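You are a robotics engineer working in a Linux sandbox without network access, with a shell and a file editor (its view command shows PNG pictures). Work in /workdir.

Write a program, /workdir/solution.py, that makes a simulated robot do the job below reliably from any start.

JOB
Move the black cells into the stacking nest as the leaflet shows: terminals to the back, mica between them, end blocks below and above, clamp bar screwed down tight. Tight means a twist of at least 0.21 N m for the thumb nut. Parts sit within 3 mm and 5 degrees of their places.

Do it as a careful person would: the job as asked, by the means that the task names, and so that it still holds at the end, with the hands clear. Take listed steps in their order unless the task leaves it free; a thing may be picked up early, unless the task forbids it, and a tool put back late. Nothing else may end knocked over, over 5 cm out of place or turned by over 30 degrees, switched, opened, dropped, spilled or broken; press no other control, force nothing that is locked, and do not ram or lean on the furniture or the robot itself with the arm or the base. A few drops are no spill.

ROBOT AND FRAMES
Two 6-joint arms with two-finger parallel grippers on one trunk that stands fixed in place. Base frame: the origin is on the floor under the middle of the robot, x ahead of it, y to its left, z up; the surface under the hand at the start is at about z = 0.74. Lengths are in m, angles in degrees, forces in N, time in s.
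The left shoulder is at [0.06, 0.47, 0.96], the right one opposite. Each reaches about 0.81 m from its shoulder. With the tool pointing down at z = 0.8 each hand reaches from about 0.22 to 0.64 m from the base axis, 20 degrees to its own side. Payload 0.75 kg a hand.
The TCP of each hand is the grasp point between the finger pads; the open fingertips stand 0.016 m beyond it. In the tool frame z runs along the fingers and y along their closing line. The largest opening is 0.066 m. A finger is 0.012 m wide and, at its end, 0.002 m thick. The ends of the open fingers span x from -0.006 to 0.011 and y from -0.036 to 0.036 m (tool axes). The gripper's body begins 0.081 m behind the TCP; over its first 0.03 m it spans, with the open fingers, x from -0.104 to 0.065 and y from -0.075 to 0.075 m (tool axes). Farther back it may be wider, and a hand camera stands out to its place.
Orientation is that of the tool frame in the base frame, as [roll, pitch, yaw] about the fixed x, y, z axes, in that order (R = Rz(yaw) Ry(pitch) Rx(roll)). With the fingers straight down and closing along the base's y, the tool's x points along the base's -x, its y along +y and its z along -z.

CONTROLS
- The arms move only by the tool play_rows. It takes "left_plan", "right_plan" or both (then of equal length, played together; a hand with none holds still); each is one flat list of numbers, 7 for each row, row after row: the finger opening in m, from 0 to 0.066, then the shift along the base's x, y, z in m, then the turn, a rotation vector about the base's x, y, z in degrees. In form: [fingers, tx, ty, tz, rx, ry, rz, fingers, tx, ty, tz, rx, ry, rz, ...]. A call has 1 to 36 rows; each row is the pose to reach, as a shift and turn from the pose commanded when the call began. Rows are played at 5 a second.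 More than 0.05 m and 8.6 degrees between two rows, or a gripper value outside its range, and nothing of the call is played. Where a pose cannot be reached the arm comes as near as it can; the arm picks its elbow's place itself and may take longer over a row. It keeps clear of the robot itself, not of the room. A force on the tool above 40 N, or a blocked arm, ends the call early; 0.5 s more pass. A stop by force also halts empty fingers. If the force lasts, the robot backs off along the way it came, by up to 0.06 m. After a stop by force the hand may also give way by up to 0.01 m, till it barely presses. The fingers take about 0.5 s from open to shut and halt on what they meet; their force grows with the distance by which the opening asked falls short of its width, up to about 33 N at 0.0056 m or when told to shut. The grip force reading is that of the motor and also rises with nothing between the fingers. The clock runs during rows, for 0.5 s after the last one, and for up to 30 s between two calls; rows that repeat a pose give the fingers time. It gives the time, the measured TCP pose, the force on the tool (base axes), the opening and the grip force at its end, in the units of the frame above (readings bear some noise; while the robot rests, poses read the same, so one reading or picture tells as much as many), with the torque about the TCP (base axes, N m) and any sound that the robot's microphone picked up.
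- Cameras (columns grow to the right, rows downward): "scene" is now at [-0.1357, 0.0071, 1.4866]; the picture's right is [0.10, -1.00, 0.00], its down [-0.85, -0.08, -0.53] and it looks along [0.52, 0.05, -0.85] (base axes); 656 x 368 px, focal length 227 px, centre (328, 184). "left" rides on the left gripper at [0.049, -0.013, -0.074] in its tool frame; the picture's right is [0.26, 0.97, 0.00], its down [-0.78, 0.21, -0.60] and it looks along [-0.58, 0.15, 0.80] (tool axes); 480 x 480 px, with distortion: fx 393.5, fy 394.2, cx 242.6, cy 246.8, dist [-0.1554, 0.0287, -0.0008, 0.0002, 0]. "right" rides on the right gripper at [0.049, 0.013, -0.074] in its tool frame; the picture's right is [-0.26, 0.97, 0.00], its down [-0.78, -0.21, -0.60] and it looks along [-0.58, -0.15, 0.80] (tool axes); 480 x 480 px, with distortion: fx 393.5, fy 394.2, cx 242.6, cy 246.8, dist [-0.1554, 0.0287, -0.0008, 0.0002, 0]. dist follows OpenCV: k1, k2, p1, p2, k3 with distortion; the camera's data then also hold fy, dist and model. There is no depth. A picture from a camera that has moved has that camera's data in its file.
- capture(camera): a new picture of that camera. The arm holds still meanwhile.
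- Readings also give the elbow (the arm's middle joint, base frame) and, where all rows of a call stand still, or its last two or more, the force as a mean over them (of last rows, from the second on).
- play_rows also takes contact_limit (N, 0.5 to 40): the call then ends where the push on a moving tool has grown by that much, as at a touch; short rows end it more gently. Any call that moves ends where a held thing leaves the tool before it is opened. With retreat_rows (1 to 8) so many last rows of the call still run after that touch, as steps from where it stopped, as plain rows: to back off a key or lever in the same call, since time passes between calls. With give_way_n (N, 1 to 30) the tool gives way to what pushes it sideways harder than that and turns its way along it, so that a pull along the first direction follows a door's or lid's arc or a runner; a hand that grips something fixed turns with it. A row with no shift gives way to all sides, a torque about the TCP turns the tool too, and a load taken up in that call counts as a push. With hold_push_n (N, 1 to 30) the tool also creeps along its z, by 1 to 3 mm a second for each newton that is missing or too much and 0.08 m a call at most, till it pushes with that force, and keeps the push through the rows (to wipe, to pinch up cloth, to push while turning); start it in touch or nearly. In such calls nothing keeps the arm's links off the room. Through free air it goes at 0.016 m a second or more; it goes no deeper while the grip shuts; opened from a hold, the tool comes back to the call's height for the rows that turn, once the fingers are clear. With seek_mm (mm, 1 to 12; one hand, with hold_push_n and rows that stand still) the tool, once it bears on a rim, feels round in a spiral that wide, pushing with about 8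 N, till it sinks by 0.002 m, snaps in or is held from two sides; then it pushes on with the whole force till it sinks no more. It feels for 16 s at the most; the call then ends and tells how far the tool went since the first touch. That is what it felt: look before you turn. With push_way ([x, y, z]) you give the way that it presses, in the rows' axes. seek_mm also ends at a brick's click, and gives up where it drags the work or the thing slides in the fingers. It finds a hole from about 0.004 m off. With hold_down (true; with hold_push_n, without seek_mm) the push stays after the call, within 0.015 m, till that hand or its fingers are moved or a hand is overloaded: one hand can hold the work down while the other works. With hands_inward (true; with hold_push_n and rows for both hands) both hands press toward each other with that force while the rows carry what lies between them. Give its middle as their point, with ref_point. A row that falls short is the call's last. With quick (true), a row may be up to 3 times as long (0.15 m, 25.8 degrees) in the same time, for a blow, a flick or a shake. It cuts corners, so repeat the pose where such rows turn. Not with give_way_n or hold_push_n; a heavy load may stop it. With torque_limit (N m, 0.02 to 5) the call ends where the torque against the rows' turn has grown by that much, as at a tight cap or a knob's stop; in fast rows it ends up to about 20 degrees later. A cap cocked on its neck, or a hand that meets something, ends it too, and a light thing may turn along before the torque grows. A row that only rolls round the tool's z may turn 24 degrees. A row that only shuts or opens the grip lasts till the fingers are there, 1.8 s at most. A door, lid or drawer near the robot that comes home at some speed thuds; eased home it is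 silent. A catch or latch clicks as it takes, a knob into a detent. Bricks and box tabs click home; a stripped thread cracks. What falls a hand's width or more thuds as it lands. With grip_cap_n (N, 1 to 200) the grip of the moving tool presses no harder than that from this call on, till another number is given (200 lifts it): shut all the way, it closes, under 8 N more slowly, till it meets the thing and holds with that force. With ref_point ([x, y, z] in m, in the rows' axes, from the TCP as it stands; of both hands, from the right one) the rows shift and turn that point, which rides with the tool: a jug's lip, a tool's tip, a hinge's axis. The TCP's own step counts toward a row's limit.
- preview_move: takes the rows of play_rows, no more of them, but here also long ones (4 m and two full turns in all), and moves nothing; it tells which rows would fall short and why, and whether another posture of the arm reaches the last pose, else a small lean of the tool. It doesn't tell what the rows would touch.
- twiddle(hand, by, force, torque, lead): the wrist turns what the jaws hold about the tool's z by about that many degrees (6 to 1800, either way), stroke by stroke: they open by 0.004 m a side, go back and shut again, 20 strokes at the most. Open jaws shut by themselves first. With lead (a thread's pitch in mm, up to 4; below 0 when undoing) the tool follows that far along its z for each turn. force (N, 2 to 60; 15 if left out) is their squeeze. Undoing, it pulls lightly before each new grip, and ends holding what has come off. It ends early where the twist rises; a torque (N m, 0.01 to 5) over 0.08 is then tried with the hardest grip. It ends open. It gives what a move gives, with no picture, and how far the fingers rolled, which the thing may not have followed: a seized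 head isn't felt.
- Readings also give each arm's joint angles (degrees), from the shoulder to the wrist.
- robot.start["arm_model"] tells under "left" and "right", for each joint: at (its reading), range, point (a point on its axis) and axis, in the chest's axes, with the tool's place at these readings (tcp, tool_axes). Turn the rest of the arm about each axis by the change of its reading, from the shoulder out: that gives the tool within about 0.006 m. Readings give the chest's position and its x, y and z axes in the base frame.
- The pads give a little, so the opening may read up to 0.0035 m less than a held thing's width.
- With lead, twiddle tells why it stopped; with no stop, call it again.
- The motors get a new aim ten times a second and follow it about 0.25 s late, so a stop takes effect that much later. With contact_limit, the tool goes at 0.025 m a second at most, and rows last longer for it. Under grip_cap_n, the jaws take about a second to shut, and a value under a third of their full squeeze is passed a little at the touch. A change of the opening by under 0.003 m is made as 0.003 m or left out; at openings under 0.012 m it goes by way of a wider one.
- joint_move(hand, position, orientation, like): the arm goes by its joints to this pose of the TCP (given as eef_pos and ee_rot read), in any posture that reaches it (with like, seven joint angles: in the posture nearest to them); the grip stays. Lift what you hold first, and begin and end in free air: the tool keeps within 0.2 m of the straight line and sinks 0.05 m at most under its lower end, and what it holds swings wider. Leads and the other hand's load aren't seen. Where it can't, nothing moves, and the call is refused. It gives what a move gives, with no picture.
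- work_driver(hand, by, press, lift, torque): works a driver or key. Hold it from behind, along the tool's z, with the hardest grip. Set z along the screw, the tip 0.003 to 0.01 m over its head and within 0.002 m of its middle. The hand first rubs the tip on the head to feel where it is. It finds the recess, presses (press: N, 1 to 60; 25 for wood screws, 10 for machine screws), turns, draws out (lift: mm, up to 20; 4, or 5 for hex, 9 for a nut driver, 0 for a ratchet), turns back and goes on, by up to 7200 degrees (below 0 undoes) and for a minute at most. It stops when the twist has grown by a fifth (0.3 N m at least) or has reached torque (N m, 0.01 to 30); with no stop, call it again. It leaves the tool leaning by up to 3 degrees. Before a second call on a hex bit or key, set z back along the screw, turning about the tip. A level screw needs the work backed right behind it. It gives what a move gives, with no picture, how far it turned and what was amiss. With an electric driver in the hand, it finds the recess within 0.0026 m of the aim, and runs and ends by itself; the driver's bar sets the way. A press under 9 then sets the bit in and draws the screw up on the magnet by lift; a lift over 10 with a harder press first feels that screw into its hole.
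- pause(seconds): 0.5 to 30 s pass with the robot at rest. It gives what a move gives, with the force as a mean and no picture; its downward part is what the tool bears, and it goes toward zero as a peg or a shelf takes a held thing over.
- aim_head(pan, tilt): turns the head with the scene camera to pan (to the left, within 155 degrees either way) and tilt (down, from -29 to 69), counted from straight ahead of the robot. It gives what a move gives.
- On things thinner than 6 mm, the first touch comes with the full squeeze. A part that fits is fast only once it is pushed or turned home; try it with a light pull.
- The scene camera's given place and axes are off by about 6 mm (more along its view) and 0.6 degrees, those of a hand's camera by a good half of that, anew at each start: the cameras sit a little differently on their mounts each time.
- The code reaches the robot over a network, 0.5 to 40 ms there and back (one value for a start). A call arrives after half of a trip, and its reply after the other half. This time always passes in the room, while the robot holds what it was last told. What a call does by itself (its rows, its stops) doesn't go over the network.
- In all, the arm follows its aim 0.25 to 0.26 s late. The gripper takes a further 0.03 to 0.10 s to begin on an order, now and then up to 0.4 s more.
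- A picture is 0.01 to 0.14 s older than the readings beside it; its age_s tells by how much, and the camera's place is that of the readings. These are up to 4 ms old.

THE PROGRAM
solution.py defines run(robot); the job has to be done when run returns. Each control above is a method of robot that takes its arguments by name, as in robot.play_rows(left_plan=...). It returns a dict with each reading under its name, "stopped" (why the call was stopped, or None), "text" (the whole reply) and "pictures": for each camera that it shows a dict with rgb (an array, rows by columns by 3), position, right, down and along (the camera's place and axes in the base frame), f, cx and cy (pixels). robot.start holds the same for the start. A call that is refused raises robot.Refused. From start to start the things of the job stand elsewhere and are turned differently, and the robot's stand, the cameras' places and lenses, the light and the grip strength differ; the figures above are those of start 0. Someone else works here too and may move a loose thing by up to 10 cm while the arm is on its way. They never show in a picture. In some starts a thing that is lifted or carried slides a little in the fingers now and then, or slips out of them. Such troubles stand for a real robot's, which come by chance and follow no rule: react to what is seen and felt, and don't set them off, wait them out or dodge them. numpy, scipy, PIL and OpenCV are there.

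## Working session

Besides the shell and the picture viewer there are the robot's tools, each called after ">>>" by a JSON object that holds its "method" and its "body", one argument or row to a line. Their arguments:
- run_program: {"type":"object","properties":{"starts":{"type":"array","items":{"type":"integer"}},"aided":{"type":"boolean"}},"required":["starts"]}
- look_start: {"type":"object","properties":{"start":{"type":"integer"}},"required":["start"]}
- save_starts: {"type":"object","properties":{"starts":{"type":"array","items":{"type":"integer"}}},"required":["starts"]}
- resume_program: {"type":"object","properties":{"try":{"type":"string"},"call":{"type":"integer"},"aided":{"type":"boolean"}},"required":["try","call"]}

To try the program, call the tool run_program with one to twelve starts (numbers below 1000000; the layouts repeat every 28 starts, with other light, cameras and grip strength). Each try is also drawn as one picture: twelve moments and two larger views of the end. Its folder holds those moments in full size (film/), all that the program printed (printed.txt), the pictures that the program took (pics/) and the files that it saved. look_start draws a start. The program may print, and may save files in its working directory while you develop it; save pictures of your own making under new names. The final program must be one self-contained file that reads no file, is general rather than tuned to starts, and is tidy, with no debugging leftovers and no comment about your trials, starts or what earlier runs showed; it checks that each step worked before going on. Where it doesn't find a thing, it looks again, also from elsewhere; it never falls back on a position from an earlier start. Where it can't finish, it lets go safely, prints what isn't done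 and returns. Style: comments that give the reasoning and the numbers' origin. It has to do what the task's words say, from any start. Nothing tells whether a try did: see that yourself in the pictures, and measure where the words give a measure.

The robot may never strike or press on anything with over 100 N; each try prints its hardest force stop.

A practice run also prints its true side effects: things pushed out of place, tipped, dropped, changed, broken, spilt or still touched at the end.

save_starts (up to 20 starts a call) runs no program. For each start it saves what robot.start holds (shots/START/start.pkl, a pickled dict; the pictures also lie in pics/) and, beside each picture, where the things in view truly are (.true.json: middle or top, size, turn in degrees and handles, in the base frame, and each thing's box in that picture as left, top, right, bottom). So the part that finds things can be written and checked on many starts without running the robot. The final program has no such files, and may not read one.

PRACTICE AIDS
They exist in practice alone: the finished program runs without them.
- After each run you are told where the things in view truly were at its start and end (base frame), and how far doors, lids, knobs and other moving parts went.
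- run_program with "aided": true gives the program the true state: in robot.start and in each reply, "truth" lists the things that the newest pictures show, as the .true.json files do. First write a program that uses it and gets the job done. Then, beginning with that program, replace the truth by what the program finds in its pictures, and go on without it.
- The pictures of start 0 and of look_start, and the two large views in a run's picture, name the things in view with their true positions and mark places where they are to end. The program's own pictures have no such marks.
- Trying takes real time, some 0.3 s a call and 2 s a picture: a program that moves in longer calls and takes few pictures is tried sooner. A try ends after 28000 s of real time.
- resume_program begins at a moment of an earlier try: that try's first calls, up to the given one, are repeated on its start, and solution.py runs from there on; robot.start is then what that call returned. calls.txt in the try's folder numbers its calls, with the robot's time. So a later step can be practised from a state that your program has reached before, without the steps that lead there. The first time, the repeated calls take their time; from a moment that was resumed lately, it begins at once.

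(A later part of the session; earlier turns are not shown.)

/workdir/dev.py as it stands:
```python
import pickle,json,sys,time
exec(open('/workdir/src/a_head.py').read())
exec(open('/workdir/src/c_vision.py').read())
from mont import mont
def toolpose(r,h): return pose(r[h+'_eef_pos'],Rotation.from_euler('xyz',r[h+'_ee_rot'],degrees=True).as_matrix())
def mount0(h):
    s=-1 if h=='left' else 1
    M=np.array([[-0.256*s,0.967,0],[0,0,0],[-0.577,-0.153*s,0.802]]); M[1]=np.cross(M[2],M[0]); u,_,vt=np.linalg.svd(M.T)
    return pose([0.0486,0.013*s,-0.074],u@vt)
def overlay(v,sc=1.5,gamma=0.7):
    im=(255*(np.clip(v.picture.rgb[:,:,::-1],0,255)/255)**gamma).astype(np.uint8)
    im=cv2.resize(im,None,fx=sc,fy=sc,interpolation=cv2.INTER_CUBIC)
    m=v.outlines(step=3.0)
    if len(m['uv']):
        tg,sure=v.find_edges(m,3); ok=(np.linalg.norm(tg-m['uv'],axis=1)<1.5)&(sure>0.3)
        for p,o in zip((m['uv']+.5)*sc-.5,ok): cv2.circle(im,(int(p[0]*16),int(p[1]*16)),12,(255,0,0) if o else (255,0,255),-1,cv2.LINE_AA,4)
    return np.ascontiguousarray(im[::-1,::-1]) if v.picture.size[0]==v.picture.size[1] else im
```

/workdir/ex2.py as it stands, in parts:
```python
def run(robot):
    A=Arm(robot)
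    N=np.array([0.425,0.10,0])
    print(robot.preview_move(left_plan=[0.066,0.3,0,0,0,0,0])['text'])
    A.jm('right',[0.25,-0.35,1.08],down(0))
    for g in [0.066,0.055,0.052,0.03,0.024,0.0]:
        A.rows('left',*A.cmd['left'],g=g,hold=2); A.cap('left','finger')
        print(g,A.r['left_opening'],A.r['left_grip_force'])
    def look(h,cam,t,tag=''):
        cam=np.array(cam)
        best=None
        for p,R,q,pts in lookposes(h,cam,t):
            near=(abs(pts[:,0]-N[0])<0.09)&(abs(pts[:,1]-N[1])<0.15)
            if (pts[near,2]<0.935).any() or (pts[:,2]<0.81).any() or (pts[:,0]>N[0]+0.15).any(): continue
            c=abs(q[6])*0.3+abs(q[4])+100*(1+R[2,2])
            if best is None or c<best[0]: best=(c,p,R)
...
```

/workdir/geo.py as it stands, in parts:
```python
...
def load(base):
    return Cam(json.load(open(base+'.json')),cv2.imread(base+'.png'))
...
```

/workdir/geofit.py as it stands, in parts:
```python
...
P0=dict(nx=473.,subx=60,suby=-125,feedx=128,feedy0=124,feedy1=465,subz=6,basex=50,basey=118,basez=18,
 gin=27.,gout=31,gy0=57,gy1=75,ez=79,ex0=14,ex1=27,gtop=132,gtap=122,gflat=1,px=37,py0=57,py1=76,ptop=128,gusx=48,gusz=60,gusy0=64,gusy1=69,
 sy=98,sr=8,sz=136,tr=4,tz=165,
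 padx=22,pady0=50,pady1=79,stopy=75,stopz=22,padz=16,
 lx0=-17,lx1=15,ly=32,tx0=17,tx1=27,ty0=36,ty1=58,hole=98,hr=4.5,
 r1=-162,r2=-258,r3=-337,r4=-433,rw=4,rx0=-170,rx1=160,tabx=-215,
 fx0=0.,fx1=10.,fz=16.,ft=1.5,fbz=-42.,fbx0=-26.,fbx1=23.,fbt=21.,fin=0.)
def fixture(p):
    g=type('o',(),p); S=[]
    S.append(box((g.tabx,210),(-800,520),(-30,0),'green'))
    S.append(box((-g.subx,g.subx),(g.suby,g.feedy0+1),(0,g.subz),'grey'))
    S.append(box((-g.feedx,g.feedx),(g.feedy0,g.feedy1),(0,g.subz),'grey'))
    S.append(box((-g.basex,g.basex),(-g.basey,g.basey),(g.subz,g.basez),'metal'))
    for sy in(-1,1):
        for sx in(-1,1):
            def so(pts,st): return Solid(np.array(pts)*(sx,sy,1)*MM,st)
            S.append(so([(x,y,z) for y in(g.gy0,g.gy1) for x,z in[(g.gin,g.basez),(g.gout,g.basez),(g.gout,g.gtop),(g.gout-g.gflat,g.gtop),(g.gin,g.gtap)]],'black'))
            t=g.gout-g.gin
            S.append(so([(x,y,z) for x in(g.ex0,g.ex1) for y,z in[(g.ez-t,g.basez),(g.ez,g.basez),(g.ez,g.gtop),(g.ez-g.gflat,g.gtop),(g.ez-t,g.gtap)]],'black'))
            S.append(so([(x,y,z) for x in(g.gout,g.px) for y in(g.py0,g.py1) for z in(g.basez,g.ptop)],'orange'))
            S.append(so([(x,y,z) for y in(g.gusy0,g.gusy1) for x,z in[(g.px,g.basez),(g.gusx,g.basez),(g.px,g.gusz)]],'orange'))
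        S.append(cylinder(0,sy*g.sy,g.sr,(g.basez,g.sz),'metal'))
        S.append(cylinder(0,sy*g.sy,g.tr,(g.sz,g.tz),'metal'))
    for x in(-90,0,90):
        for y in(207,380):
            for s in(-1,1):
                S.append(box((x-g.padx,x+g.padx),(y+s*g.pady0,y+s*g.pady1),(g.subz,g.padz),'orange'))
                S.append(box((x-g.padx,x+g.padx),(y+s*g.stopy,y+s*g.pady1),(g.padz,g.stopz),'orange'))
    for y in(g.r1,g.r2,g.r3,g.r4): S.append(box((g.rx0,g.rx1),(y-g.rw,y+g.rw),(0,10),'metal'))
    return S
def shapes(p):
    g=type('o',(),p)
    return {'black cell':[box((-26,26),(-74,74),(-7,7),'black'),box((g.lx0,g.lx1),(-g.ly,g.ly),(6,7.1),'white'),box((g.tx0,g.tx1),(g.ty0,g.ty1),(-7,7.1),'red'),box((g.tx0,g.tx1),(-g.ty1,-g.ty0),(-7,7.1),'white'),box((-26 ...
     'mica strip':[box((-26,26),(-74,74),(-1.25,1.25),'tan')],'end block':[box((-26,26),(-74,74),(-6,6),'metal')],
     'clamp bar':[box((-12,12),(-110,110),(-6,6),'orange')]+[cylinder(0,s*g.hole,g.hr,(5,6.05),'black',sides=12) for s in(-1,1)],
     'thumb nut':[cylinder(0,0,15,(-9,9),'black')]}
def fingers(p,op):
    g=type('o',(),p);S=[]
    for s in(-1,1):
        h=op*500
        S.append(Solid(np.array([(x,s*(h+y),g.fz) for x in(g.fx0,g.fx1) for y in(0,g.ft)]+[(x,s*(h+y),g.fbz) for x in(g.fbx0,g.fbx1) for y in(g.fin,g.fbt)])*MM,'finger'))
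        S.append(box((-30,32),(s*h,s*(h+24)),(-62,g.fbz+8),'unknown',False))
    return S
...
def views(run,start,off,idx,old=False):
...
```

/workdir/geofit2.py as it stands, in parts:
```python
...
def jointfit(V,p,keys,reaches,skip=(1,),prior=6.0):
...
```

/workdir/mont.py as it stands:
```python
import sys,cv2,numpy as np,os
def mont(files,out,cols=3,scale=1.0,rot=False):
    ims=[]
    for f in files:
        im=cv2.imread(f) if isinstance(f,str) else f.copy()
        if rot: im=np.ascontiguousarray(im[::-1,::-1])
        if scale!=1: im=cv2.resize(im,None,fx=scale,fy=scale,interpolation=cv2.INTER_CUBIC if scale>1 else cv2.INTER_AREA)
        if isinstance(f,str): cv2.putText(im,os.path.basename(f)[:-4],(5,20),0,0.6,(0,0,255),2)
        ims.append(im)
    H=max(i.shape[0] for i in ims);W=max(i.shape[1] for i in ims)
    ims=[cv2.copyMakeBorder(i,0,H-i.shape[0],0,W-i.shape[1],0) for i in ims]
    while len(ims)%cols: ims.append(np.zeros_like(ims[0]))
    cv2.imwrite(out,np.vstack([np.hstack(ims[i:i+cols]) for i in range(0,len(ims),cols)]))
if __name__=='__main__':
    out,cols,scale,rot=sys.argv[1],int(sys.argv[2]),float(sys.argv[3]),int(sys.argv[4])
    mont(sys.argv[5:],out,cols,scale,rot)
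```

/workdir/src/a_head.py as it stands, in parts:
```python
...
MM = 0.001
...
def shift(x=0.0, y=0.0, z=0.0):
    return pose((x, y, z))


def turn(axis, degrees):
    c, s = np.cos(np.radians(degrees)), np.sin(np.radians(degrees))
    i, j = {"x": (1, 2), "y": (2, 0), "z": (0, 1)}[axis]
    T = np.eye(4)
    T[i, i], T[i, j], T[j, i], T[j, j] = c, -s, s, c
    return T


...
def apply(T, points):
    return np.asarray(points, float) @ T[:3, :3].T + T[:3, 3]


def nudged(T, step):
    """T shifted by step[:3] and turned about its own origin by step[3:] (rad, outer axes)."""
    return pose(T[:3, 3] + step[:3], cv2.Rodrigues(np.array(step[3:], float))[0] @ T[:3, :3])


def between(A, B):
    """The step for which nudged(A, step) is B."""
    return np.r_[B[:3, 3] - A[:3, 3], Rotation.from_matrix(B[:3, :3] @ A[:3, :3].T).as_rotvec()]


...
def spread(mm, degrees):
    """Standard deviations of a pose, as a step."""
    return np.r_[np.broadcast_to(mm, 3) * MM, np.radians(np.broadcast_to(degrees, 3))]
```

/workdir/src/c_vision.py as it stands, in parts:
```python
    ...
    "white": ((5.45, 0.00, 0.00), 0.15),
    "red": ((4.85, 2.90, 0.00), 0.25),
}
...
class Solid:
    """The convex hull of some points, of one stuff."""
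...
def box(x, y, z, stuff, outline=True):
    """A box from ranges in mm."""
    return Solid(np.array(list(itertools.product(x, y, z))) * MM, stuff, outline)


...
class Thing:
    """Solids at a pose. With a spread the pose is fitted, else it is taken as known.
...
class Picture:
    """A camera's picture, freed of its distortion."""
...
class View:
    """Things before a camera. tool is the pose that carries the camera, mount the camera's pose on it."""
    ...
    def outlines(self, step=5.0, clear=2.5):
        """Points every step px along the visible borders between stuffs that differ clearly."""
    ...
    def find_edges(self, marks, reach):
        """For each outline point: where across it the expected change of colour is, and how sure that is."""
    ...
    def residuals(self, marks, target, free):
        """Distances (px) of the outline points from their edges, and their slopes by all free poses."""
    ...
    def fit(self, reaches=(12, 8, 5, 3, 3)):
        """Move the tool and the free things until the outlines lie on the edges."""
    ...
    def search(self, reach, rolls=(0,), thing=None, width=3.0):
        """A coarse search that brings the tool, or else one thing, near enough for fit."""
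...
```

View /workdir/tmp/a.png

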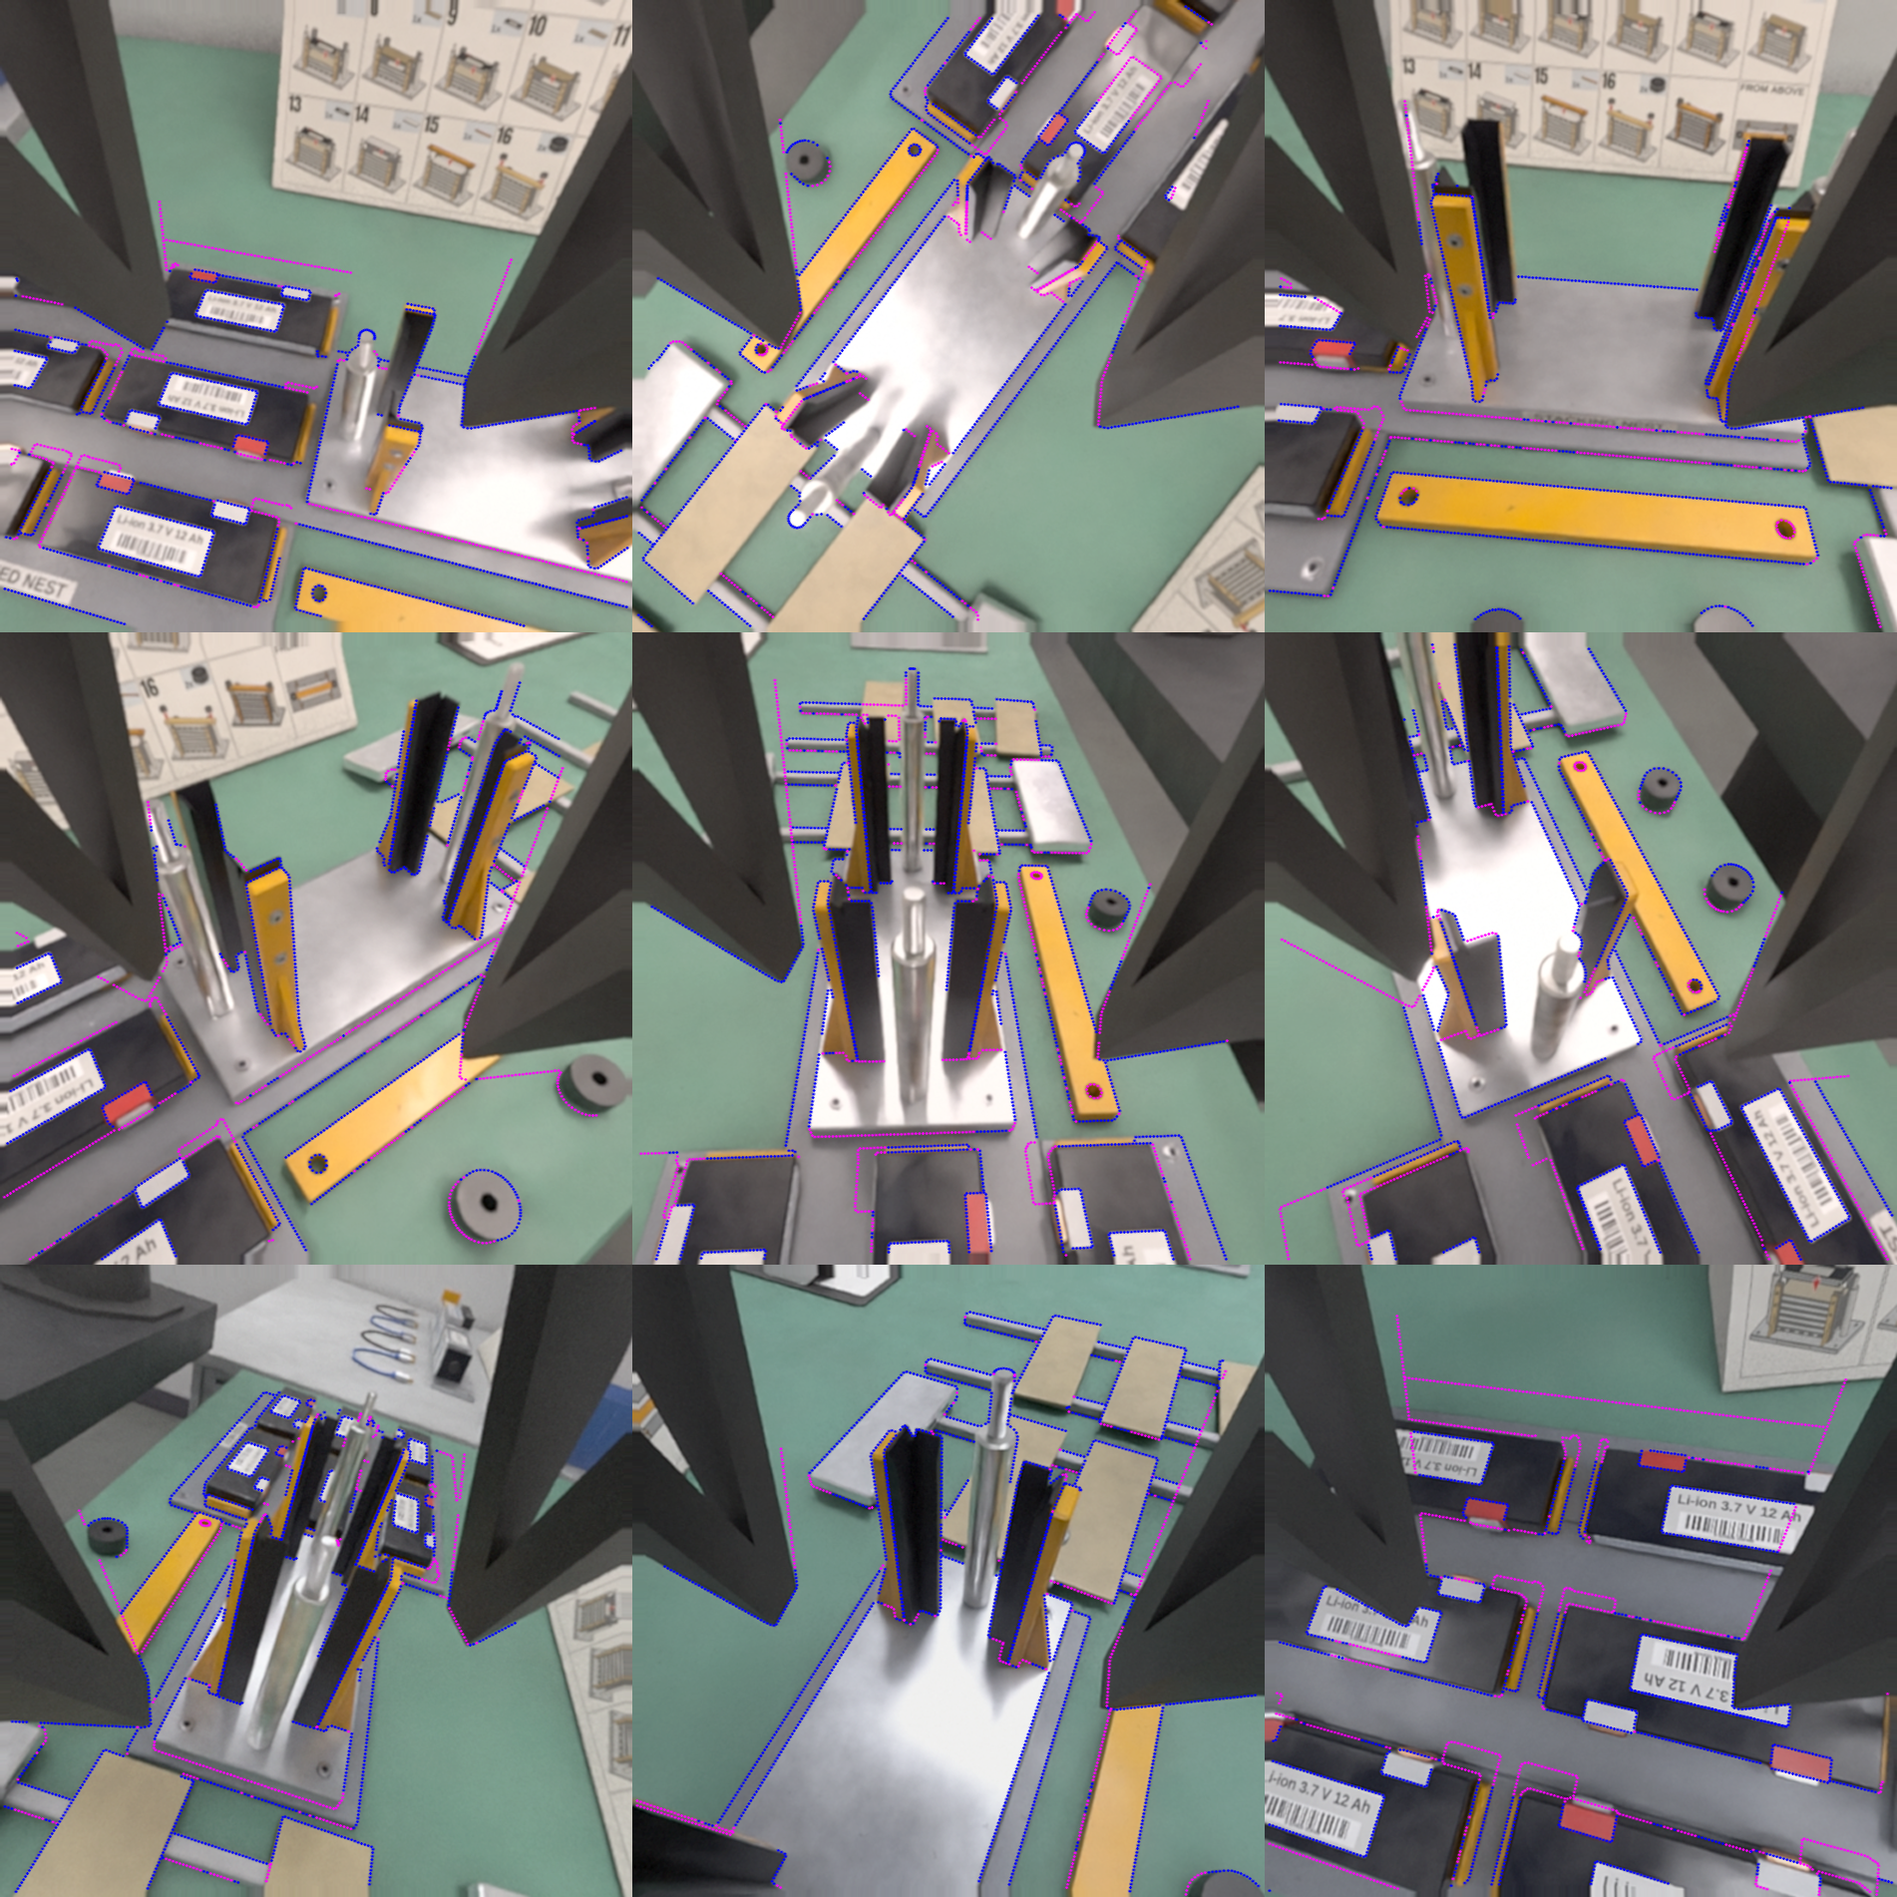

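```bash
cd /workdir; python3 - <<'EOF'
s=open('geofit.py').read()
s=s.replace("box((-g.feedx,g.feedx),","box((-g.feedx,g.feedx1),").replace("for x in(-90,0,90):","for x in(-90+g.fo,g.fo,90+g.fo):").replace("box((-g.subx,g.subx),","box((-g.subx,g.subx1),")
s=s.replace("S.append(box((g.tabx,210),(-800,520),(-30,0),'green'))","S.append(box((g.tabx,210),(-800,520),(-30,0),'green'));S.append(box((-600,0),(-800,520),(-400,-390),'black'))")
s=s.replace("tabx=-215,","tabx=-215,feedx1=120,fo=-7,subx1=68,").replace("(-1.25,1.25)","(-1.5,1.5)").replace("0.75125","0.7515")
open('geofit.py','w').write(s)
EOF
cat > geofit3.py <<'EOF'
from geofit2 import *
V=views('005_start13',13,(-0.05,0.10),[0]+list(range(6,17)))+views('004_start0',0,(0,0.05),[5,6,7,8,9,10,11,12,14,15,16],True)
p,po=pickle.load(open('tmp/poses.pkl','rb'))
p=dict(P0,**p);p.update(padx=23,feedx1=118,tabx=-250)
for v,(a,b) in zip(V,po):
    v.tool=a; v.things[1].T=np.eye(4)
    for t in v.things[2:]: t.sd=None
keys=[k for k in p if k[0]!='f' or k.startswith('feed') or k=='fo']
keys=[k for k in keys if k not in('padz',)]
p=jointfit(V,p,keys,[10,8,6,4,3,3])
pickle.dump((p,[(v.tool,v.things[1].T) for v in V]),open('tmp/poses3.pkl','wb'))
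for v in V: print(v.name,v.hand,np.round(between(v.expected,v.tool)/spread(1,1),1),v.r[v.hand+'_joint angles'])
EOF
python3 geofit3.py
cat > gripfit.py <<'EOF'
import geofit2
from geofit2 import *
G=dict(fx0=0.,fx1=10.,ft=1.5,fbz=-40.,fbx0=-25.,fbx1=27.,fbt=20.,fin=0.,kz=-62,kx=19,kt=20,rx0=-19,rx1=19,ry=75,rz0=-88,rz1=-64,
 dx=-82.,dz=-111.,dy=23,dw=22,dh=13,cx=56,cz=-80,cy0=-23,cy1=-3,cw=7,mx0=-30,mx1=14,my=15,mz=-122)
def grip(p,op=0.066):
    g=type('o',(),p);S=[]
    for s in(-1,1):
        h=op*500
        S.append(Solid(np.array([(x,s*(h+y),16) for x in(g.fx0,g.fx1) for y in(0,g.ft)]+[(x,s*(h+y),z) for x in(g.fbx0,g.fbx1) for y in(g.fin,g.fbt) for z in (g.fbz,g.fbz-8)])*MM,'finger'))
        S.append(box((-g.kx,g.kx),(s*h,s*(h+g.kt)),(g.rz1,g.fbz-8),'finger'))
    S.append(box((g.rx0,g.rx1),(-g.ry,g.ry),(g.rz0,g.rz1),'finger'))
    def tb(c,half,ang,y):
        return Solid(apply(shift(c[0]*MM,0,c[1]*MM)@turn('y',ang),np.array(list(itertools.product((-half[0],half[0]),y,(-half[1],half[1]))))*MM),'finger')
    S.append(tb((g.dx,g.dz),(g.dw,g.dh),25,(-g.dy,g.dy)))
    S.append(tb((g.cx,g.cz),(g.cw,g.cw),-36,(g.cy0,g.cy1)))
    S.append(box((g.mx0,g.mx1),(-g.my,g.my),(g.mz,g.rz0),'finger'))
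    return S
def build(p,V):
    for v in V: v.things[1].solids=grip(p)
geofit2.build=build
L=pickle.load(open('runs/005_start13/log.pkl','rb'));V=[]
for i in(17,19,21,23):
    l=L[i];pic=Picture(l['pic']);m=mount0('right')
    th=[Thing([box((-2000,3000),(1500,1600),(-1000,3000),'white')],np.eye(4)),Thing([],toolpose(l['r'],'left'),spread(4,4)),Thing(fingers(P0,0.066),np.eye(4),None,True)]
    for s in th[2].solids: s.outline=False; s.stuff=0
    V.append(View(pic,th,pic.T@inv(m),m,spread(4,4)))
build(G,V)
for v in V:
    v.search(50,(-6,-3,0,3,6),width=4);v.fit((12,8,6))
    v.things[1].sd=None
G=jointfit(V,G,[k for k in G if k not in('ry','fx0','fx1','ft')],[8,6,5,4,3,3],skip=(2,),prior=4)
mont([overlay(v,3)[300:1150,400:1250] for v in V],'tmp/a.png',2)
EOF
python3 gripfit.py
```

```text
10 0.831
8 0.86
6 0.873
4 0.881
3 0.884
3 0.88
nx=480.1(0.0), subx=68.9(0.1), suby=-120.8(0.1), feedx=151.9(0.1), feedy0=122.8(0.1), feedy1=461.7(1.2), subz=8.6(0.1), basex=55.0(0.0), basey=117.0(0.1), basez=22.4(0.1), gin=27.0(0.1), gout=32.2(0.0), gy0=63.4(0.1), gy1=79.5(0.1), ez=79.8(0.1), ex0=16.4(0.0), ex1=26.5(0.2), gtop=150.7(0.2), gtap=143.9(0.6), gflat=2.2(0.2), px=38.3(0.0), py0=63.5(0.1), py1=79.2(0.1), ptop=147.2(0.1), gusx=53.8(0.2), gusz=84.9(0.7), gusy0=69.0(0.2), gusy1=73.9(0.1), sy=96.8(0.1), sr=8.5(0.1), sz=144.3(0.2), tr=3.7(0.1), tz=171.1(0.2), padx=21.5(0.1), pady0=52.8(0.4), pady1=79.5(0.1), stopy=75.9(0.2), stopz=20.1(0.3), lx0=-18.4(0.0), lx1=8.3(0.0), ly=35.3(0.0), tx0=17.0(0.1), tx1=27.0(0.1), ty0=30.1(0.1), ty1=54.1(0.1), hole=96.9(0.2), hr=4.6(0.1), r1=-159.9(0.1), r2=-259.7(0.1), r3=-334.7(0.3), r4=-435.0(0.5), rw=4.5(0.1), rx0=-169.3(0.6), rx1=144.6(0.6), tabx=-250.0(6.0), feedx1=128.8(0.1), fo=-7.3(0.1), subx1=68.9(0.1)
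005_start13:0 left [-2.   5.7 -1.3 -1.   4.6 -1.6] [41.3, 10.1, 0.0, 82.2, 0.1, 88.6, 41.1]
005_start13:6 left [ 7.8  5.9 -5.8  0.5  3.2 -0.9] [43.4, 10.3, 0.0, 90.8, 7.2, 43.5, 152.9]
005_start13:7 left [ 2.7  7.4  9.6 -3.   2.9 -3. ] [34.0, 50.2, 0.0, 39.1, 33.7, 108.5, 53.7]
005_start13:8 left [ 1.3 10.6  3.5 -0.4  5.5 -1.5] [52.0, 44.8, 0.0, 40.1, -1.4, 119.5, 9.1]
005_start13:9 left [ 1.5 12.  -5.3  1.5  3.8 -0.1] [62.2, 13.0, 0.0, 97.6, -9.5, 61.9, 55.7]
005_start13:10 left [ 7.3 18.6 -6.5  3.   2.7  2.1] [71.7, 19.2, 0.0, 105.9, -36.1, 60.2, 67.1]
005_start13:11 left [-1.5  9.5 -3.   0.3  4.5 -0.3] [48.7, 6.3, 0.0, 104.3, -3.9, 66.3, 1.6]
005_start13:12 left [ 2.3 10.  -0.8  0.7  5.2 -1.1] [59.8, 38.8, 0.0, 57.0, -3.8, 92.9, 57.5]
005_start13:13 left [-0.5  7.1 -1.6 -1.2  4.4 -0.9] [30.6, 14.4, 0.0, 92.7, 2.4, 70.2, -77.1]
005_start13:14 left [ 0.6 11.7 -2.3 -0.3  5.1 -0.2] [40.9, 27.2, 0.0, 72.8, -13.9, 87.0, -85.2]
005_start13:15 right [ 1.2  3.1  1.4  0.2  0.7 -1.8] [45.6, 23.2, 0.0, 79.8, 2.7, 57.5, -75.3]
005_start13:16 right [ 3.1  1.5  2.3  0.1  0.2 -2.1] [62.4, 26.7, 0.0, 77.7, -13.9, 63.4, -17.1]
004_start0:5 left [ 4.   3.8 -4.6  1.9  0.4 -0.1] [54.4, 34.9, 0.0, 65.2, 0.0, 80.3, 54.6]
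004_start0:6 left [-1.7  4.7 -7.2  1.7  0.4  0.5] [47.0, 57.1, 0.0, 13.5, 2.4, 109.7, -17.2]
004_start0:7 left [-2.2  4.2 -4.1  1.5  0.3  0.4] [45.9, 60.3, 0.0, 14.6, 1.0, 105.8, -35.2]
004_start0:8 left [-0.4  0.7 -5.3  1.5  1.1 -0.1] [27.2, 24.5, 0.0, 82.6, 0.2, 72.8, -63.3]
004_start0:9 left [-0.3  0.5 -3.3  2.   1.1 -0.3] [27.3, 31.7, 0.0, 89.7, -0.4, 59.0, -62.5]
004_start0:10 left [-0.7  1.3 -3.9  1.8  1.1 -0.5] [19.6, 35.4, 0.0, 67.4, 6.2, 96.7, 19.2]
004_start0:11 left [ 2.5  1.9 -5.4  1.6  0.9 -0.5] [39.1, 13.8, 0.0, 119.8, -0.3, 46.1, 39.2]
004_start0:12 left [ 2.4  1.7 -5.2  1.7  1.  -0.6] [42.7, 15.5, 0.0, 125.8, -0.2, 38.6, 42.8]
004_start0:14 right [ 2.7 -3.5 -0.1 -3.7  0.   7.1] [40.5, 27.2, 0.0, 78.2, 0.1, 74.5, -49.8]
004_start0:15 right [ 2.2 -4.   0.1 -3.5 -0.   7.7] [40.3, 35.7, 0.0, 86.5, -0.2, 57.5, -49.5]
004_start0:16 right [-1.3 -5.  -2.9 -3.6 -0.4  5.5] [46.4, 55.6, 0.0, 13.1, 0.1, 110.2, -43.9]
8 0.584
6 0.796
5 0.869
4 0.894
3 0.917
3 0.906
fbz=-39.0(1.2), fbx0=-22.2(0.8), fbx1=20.6(0.8), fbt=25.3(0.5), fin=6.7(0.4), kz=-62.0(4.0), kx=19.0(0.6), kt=26.0(0.4), rx0=-14.9(1.0), rx1=15.2(0.8), rz0=-95.9(0.7), rz1=-71.9(0.6), dx=-85.0(1.6), dz=-113.1(1.1), dy=22.4(0.2), dw=22.6(1.2), dh=12.0(0.4), cx=54.4(1.0), cz=-80.3(0.9), cy0=-24.7(1.8), cy1=-3.8(3.7), cw=6.4(0.4), mx0=-35.9(1.0), mx1=13.0(0.8), my=11.2(0.7), mz=-129.5(1.1)
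```

View /workdir/tmp/a.png

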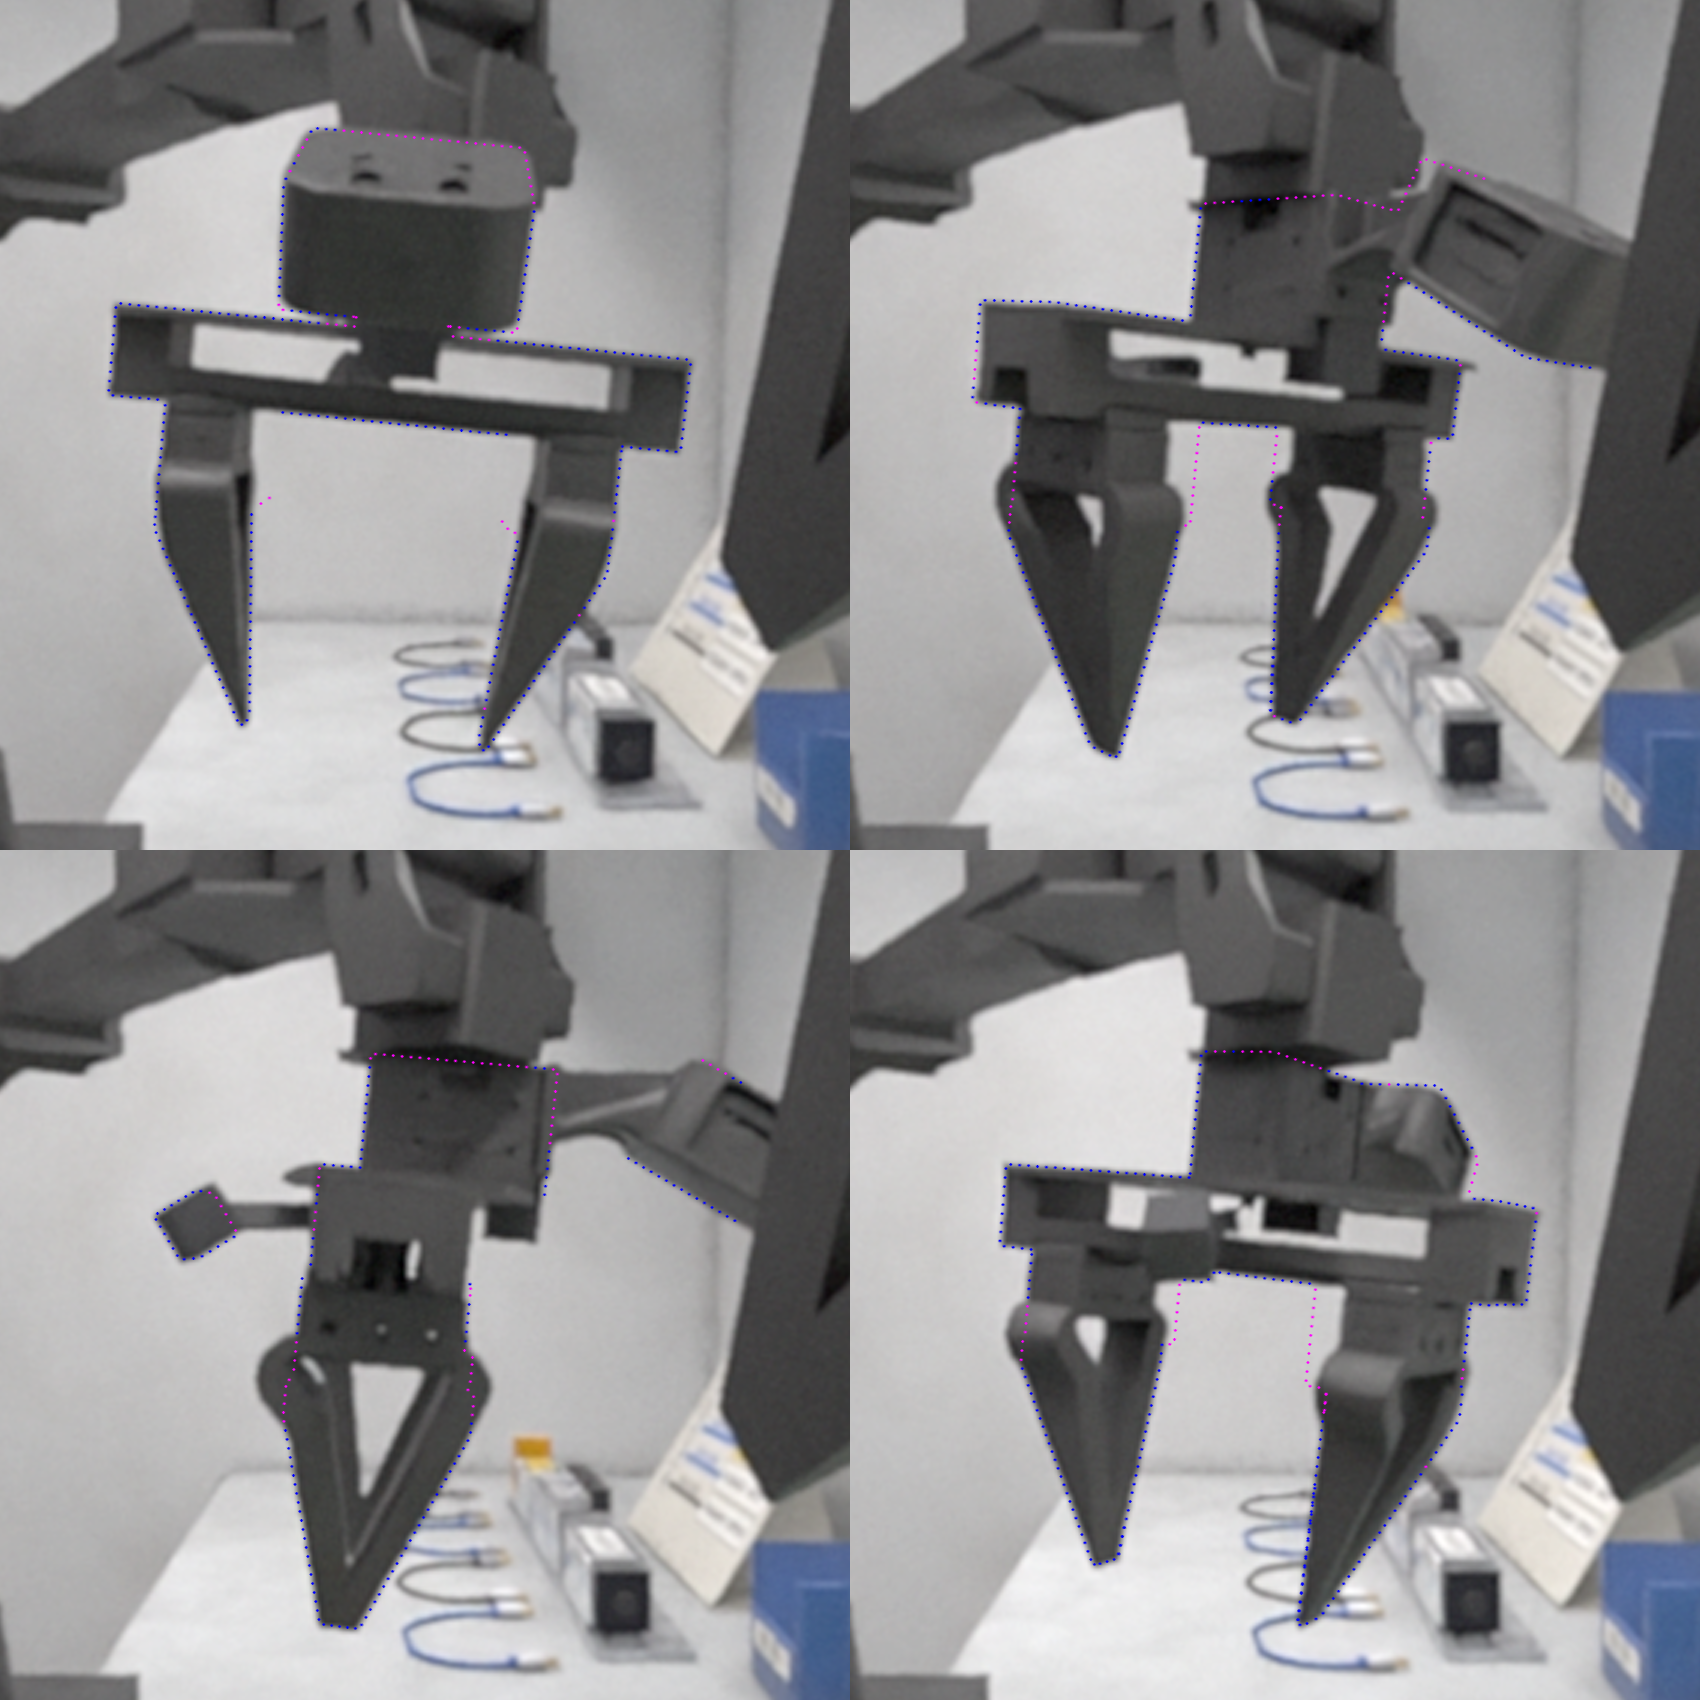

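```bash
cd /workdir; sed -i 's/    "red": ((4.85, 2.90, 0.00), 0.25),/    "red": ((4.85, 2.90, 0.00), 0.25),\n    "light": ((5.00, -0.30, 0.10), 0.25),/' src/c_vision.py
cat > fingfit.py <<'EOF'
from dev import *
F0=dict(x0=0.,x1=10.,t=1.5,y0=0.,z0=16.,z1=16.,bx0=-16.5,bx1=17.9,bi0=5.,bi1=5.,bo0=19.,bo1=19.)
def fing(p,op):
    g=type('o',(),p);S=[];h=op*500
    for s in(-1,1):
        S.append(Solid(np.array([(g.x0,g.y0,g.z0),(g.x0,g.y0+g.t,g.z0),(g.x1,g.y0,g.z1),(g.x1,g.y0+g.t,g.z1),(g.bx0,g.bi0,-25),(g.bx0,g.bo0,-25),(g.bx1,g.bi1,-25),(g.bx1,g.bo1,-25)])*(1,s,1)*MM+(0,s*h*MM,0),'finger'))
        S.append(box((-30,30),(s*(h-2),s*(h+30)),(-62,-20),'unknown',False))
    return S
V=[]
def add(pic,h,op,grp):
    pic=Picture(pic);m=mount0(h)
    v=View(pic,[Thing([box((-3000,3000),(-3000,3000),(500,510),'light')],np.eye(4),None,True),Thing(fing(F0,op),np.eye(4),spread(3,0.35),True)],np.eye(4),m,spread(1,1));v.op=op;v.grp=grp;V.append(v)
for s in range(28):
    d=pickle.load(open(f'shots/{s}/start.pkl','rb'))
    for h in('left','right'): add(d['pictures'][h],h,0.066,(s,h))
L=pickle.load(open('runs/005_start13/log.pkl','rb'))
for i in range(0,5): add(L[i]['pic'],'left',L[i]['r']['left_opening'],(13,'left'))
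for i in (6,7,11,12): add(L[i]['pic'],'left',0.066,(13,'left'))
for v in V:
    v.search(33,thing=v.things[1]);v.fit((10,8,6,4))
grps=sorted(set(v.grp for v in V));T={g:[v for v in V if v.grp==g][0].things[1].T for g in grps}
p=dict(F0);keys=[k for k in p if k not in('y0',)];n=len(keys)
sdp=np.array([0.7 if k in('z0','z1','t') else 3 for k in keys]);sdm=spread(2,0.3)
for reach in(6,5,4,3,3,3):
    H=np.zeros((n+6*len(grps),)*2);g=np.zeros(len(H));tot=[]
    for v in V:
        th=v.things[1];th.T=T[v.grp];th.solids=fing(p,v.op);m=v.outlines(step=4);tg,sure=v.find_edges(m,reach)
        ab=np.array([th.solids[k].edges[e,:2] for k,e in m['edge']]);ks=m['edge'][:,0]
        def ends(S): return np.array([S[k].points[e] for k,e in zip(ks,ab)])
        E=ends(th.solids);d=E[:,1]-E[:,0];tt=(((m['local']-E[:,0])*d).sum(1)/(d*d).sum(1))[:,None]
        r,J=v.residuals(m,tg,[1]);JP=np.zeros((len(r),n))
        for j,k in enumerate(keys):
            E=ends(fing(dict(p,**{k:p[k]+.05}),v.op));JP[:,j]=(v.residuals(dict(m,local=E[:,0]*(1-tt)+E[:,1]*tt),tg,[])[0]-r)/.05
        w=sure/(1+(r/(.35*reach))**2)**2/2.25;ix=np.r_[np.arange(n),n+6*grps.index(v.grp)+np.arange(6)];JJ=np.c_[JP,J[:,6:]]
        H[np.ix_(ix,ix)]+=JJ.T@(w[:,None]*JJ);g[ix]+=JJ.T@(w*r);tot.append(abs(r[sure>.5]))
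    sd=np.r_[sdp,np.tile(sdm,len(grps))];off=np.r_[[p[k]-F0[k] for k in keys],np.concatenate([between(np.eye(4),T[k]) for k in grps])]
    x=-np.linalg.solve(H+np.diag(sd**-2.),g+off/sd**2)
    for j,k in enumerate(keys): p[k]+=x[j]
    for i,k in enumerate(grps): T[k]=nudged(T[k],x[n+6*i:n+6*i+6])
    print(np.median(np.concatenate(tot)).round(2),{k:round(float(x),1) for k,x in p.items()})
for h in('left','right'):
    E=np.array([between(np.eye(4),T[k])/spread(1,1) for k in grps if k[1]==h]);print(h,E.mean(0).round(2),E.std(0).round(2),abs(E).max(0).round(1))
print(between(np.eye(4),T[(13,'left')])/spread(1,1))
for v in V: v.things[1].T=T[v.grp]
mont([overlay(V[i],1.2)[60:460] for i in(0,1,4,5,58,59,60,61,10)],'tmp/a.png',3)
EOF
python3 fingfit.py
```

```text
0.23 {'x0': -1.1, 'x1': 9.0, 't': 1.5, 'y0': 0.0, 'z0': 15.7, 'z1': 15.7, 'bx0': -14.9, 'bx1': 17.1, 'bi0': 3.6, 'bi1': 5.0, 'bo0': 19.0, 'bo1': 19.3}
0.15 {'x0': -1.1, 'x1': 9.0, 't': 1.5, 'y0': 0.0, 'z0': 15.7, 'z1': 15.7, 'bx0': -14.9, 'bx1': 17.1, 'bi0': 3.6, 'bi1': 5.0, 'bo0': 19.0, 'bo1': 19.4}
0.14 {'x0': -1.0, 'x1': 9.0, 't': 1.5, 'y0': 0.0, 'z0': 15.7, 'z1': 15.7, 'bx0': -14.9, 'bx1': 17.1, 'bi0': 3.6, 'bi1': 5.0, 'bo0': 19.0, 'bo1': 19.5}
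0.14 {'x0': -1.0, 'x1': 9.0, 't': 1.5, 'y0': 0.0, 'z0': 15.7, 'z1': 15.6, 'bx0': -14.9, 'bx1': 17.0, 'bi0': 3.6, 'bi1': 5.0, 'bo0': 19.0, 'bo1': 19.6}
0.14 {'x0': -1.0, 'x1': 9.0, 't': 1.5, 'y0': 0.0, 'z0': 15.7, 'z1': 15.6, 'bx0': -14.9, 'bx1': 17.0, 'bi0': 3.6, 'bi1': 5.0, 'bo0': 19.0, 'bo1': 19.6}
0.14 {'x0': -1.0, 'x1': 9.0, 't': 1.5, 'y0': 0.0, 'z0': 15.7, 'z1': 15.6, 'bx0': -14.9, 'bx1': 17.0, 'bi0': 3.6, 'bi1': 5.0, 'bo0': 19.0, 'bo1': 19.6}
left [-0.15 -0.51  0.   -0.   -0.    0.03] [2.13 1.96 2.51 0.08 0.04 0.18] [4.8 4.5 5.1 0.2 0.1 0.5]
right [ 0.13 -0.13 -0.2   0.04  0.   -0.05] [2.15 1.68 2.77 0.08 0.04 0.15] [4.2 3.9 5.7 0.2 0.1 0.4]
[-2.97777837  1.38223301 -2.41753337 -0.11042168 -0.06168347  0.22392927]
```

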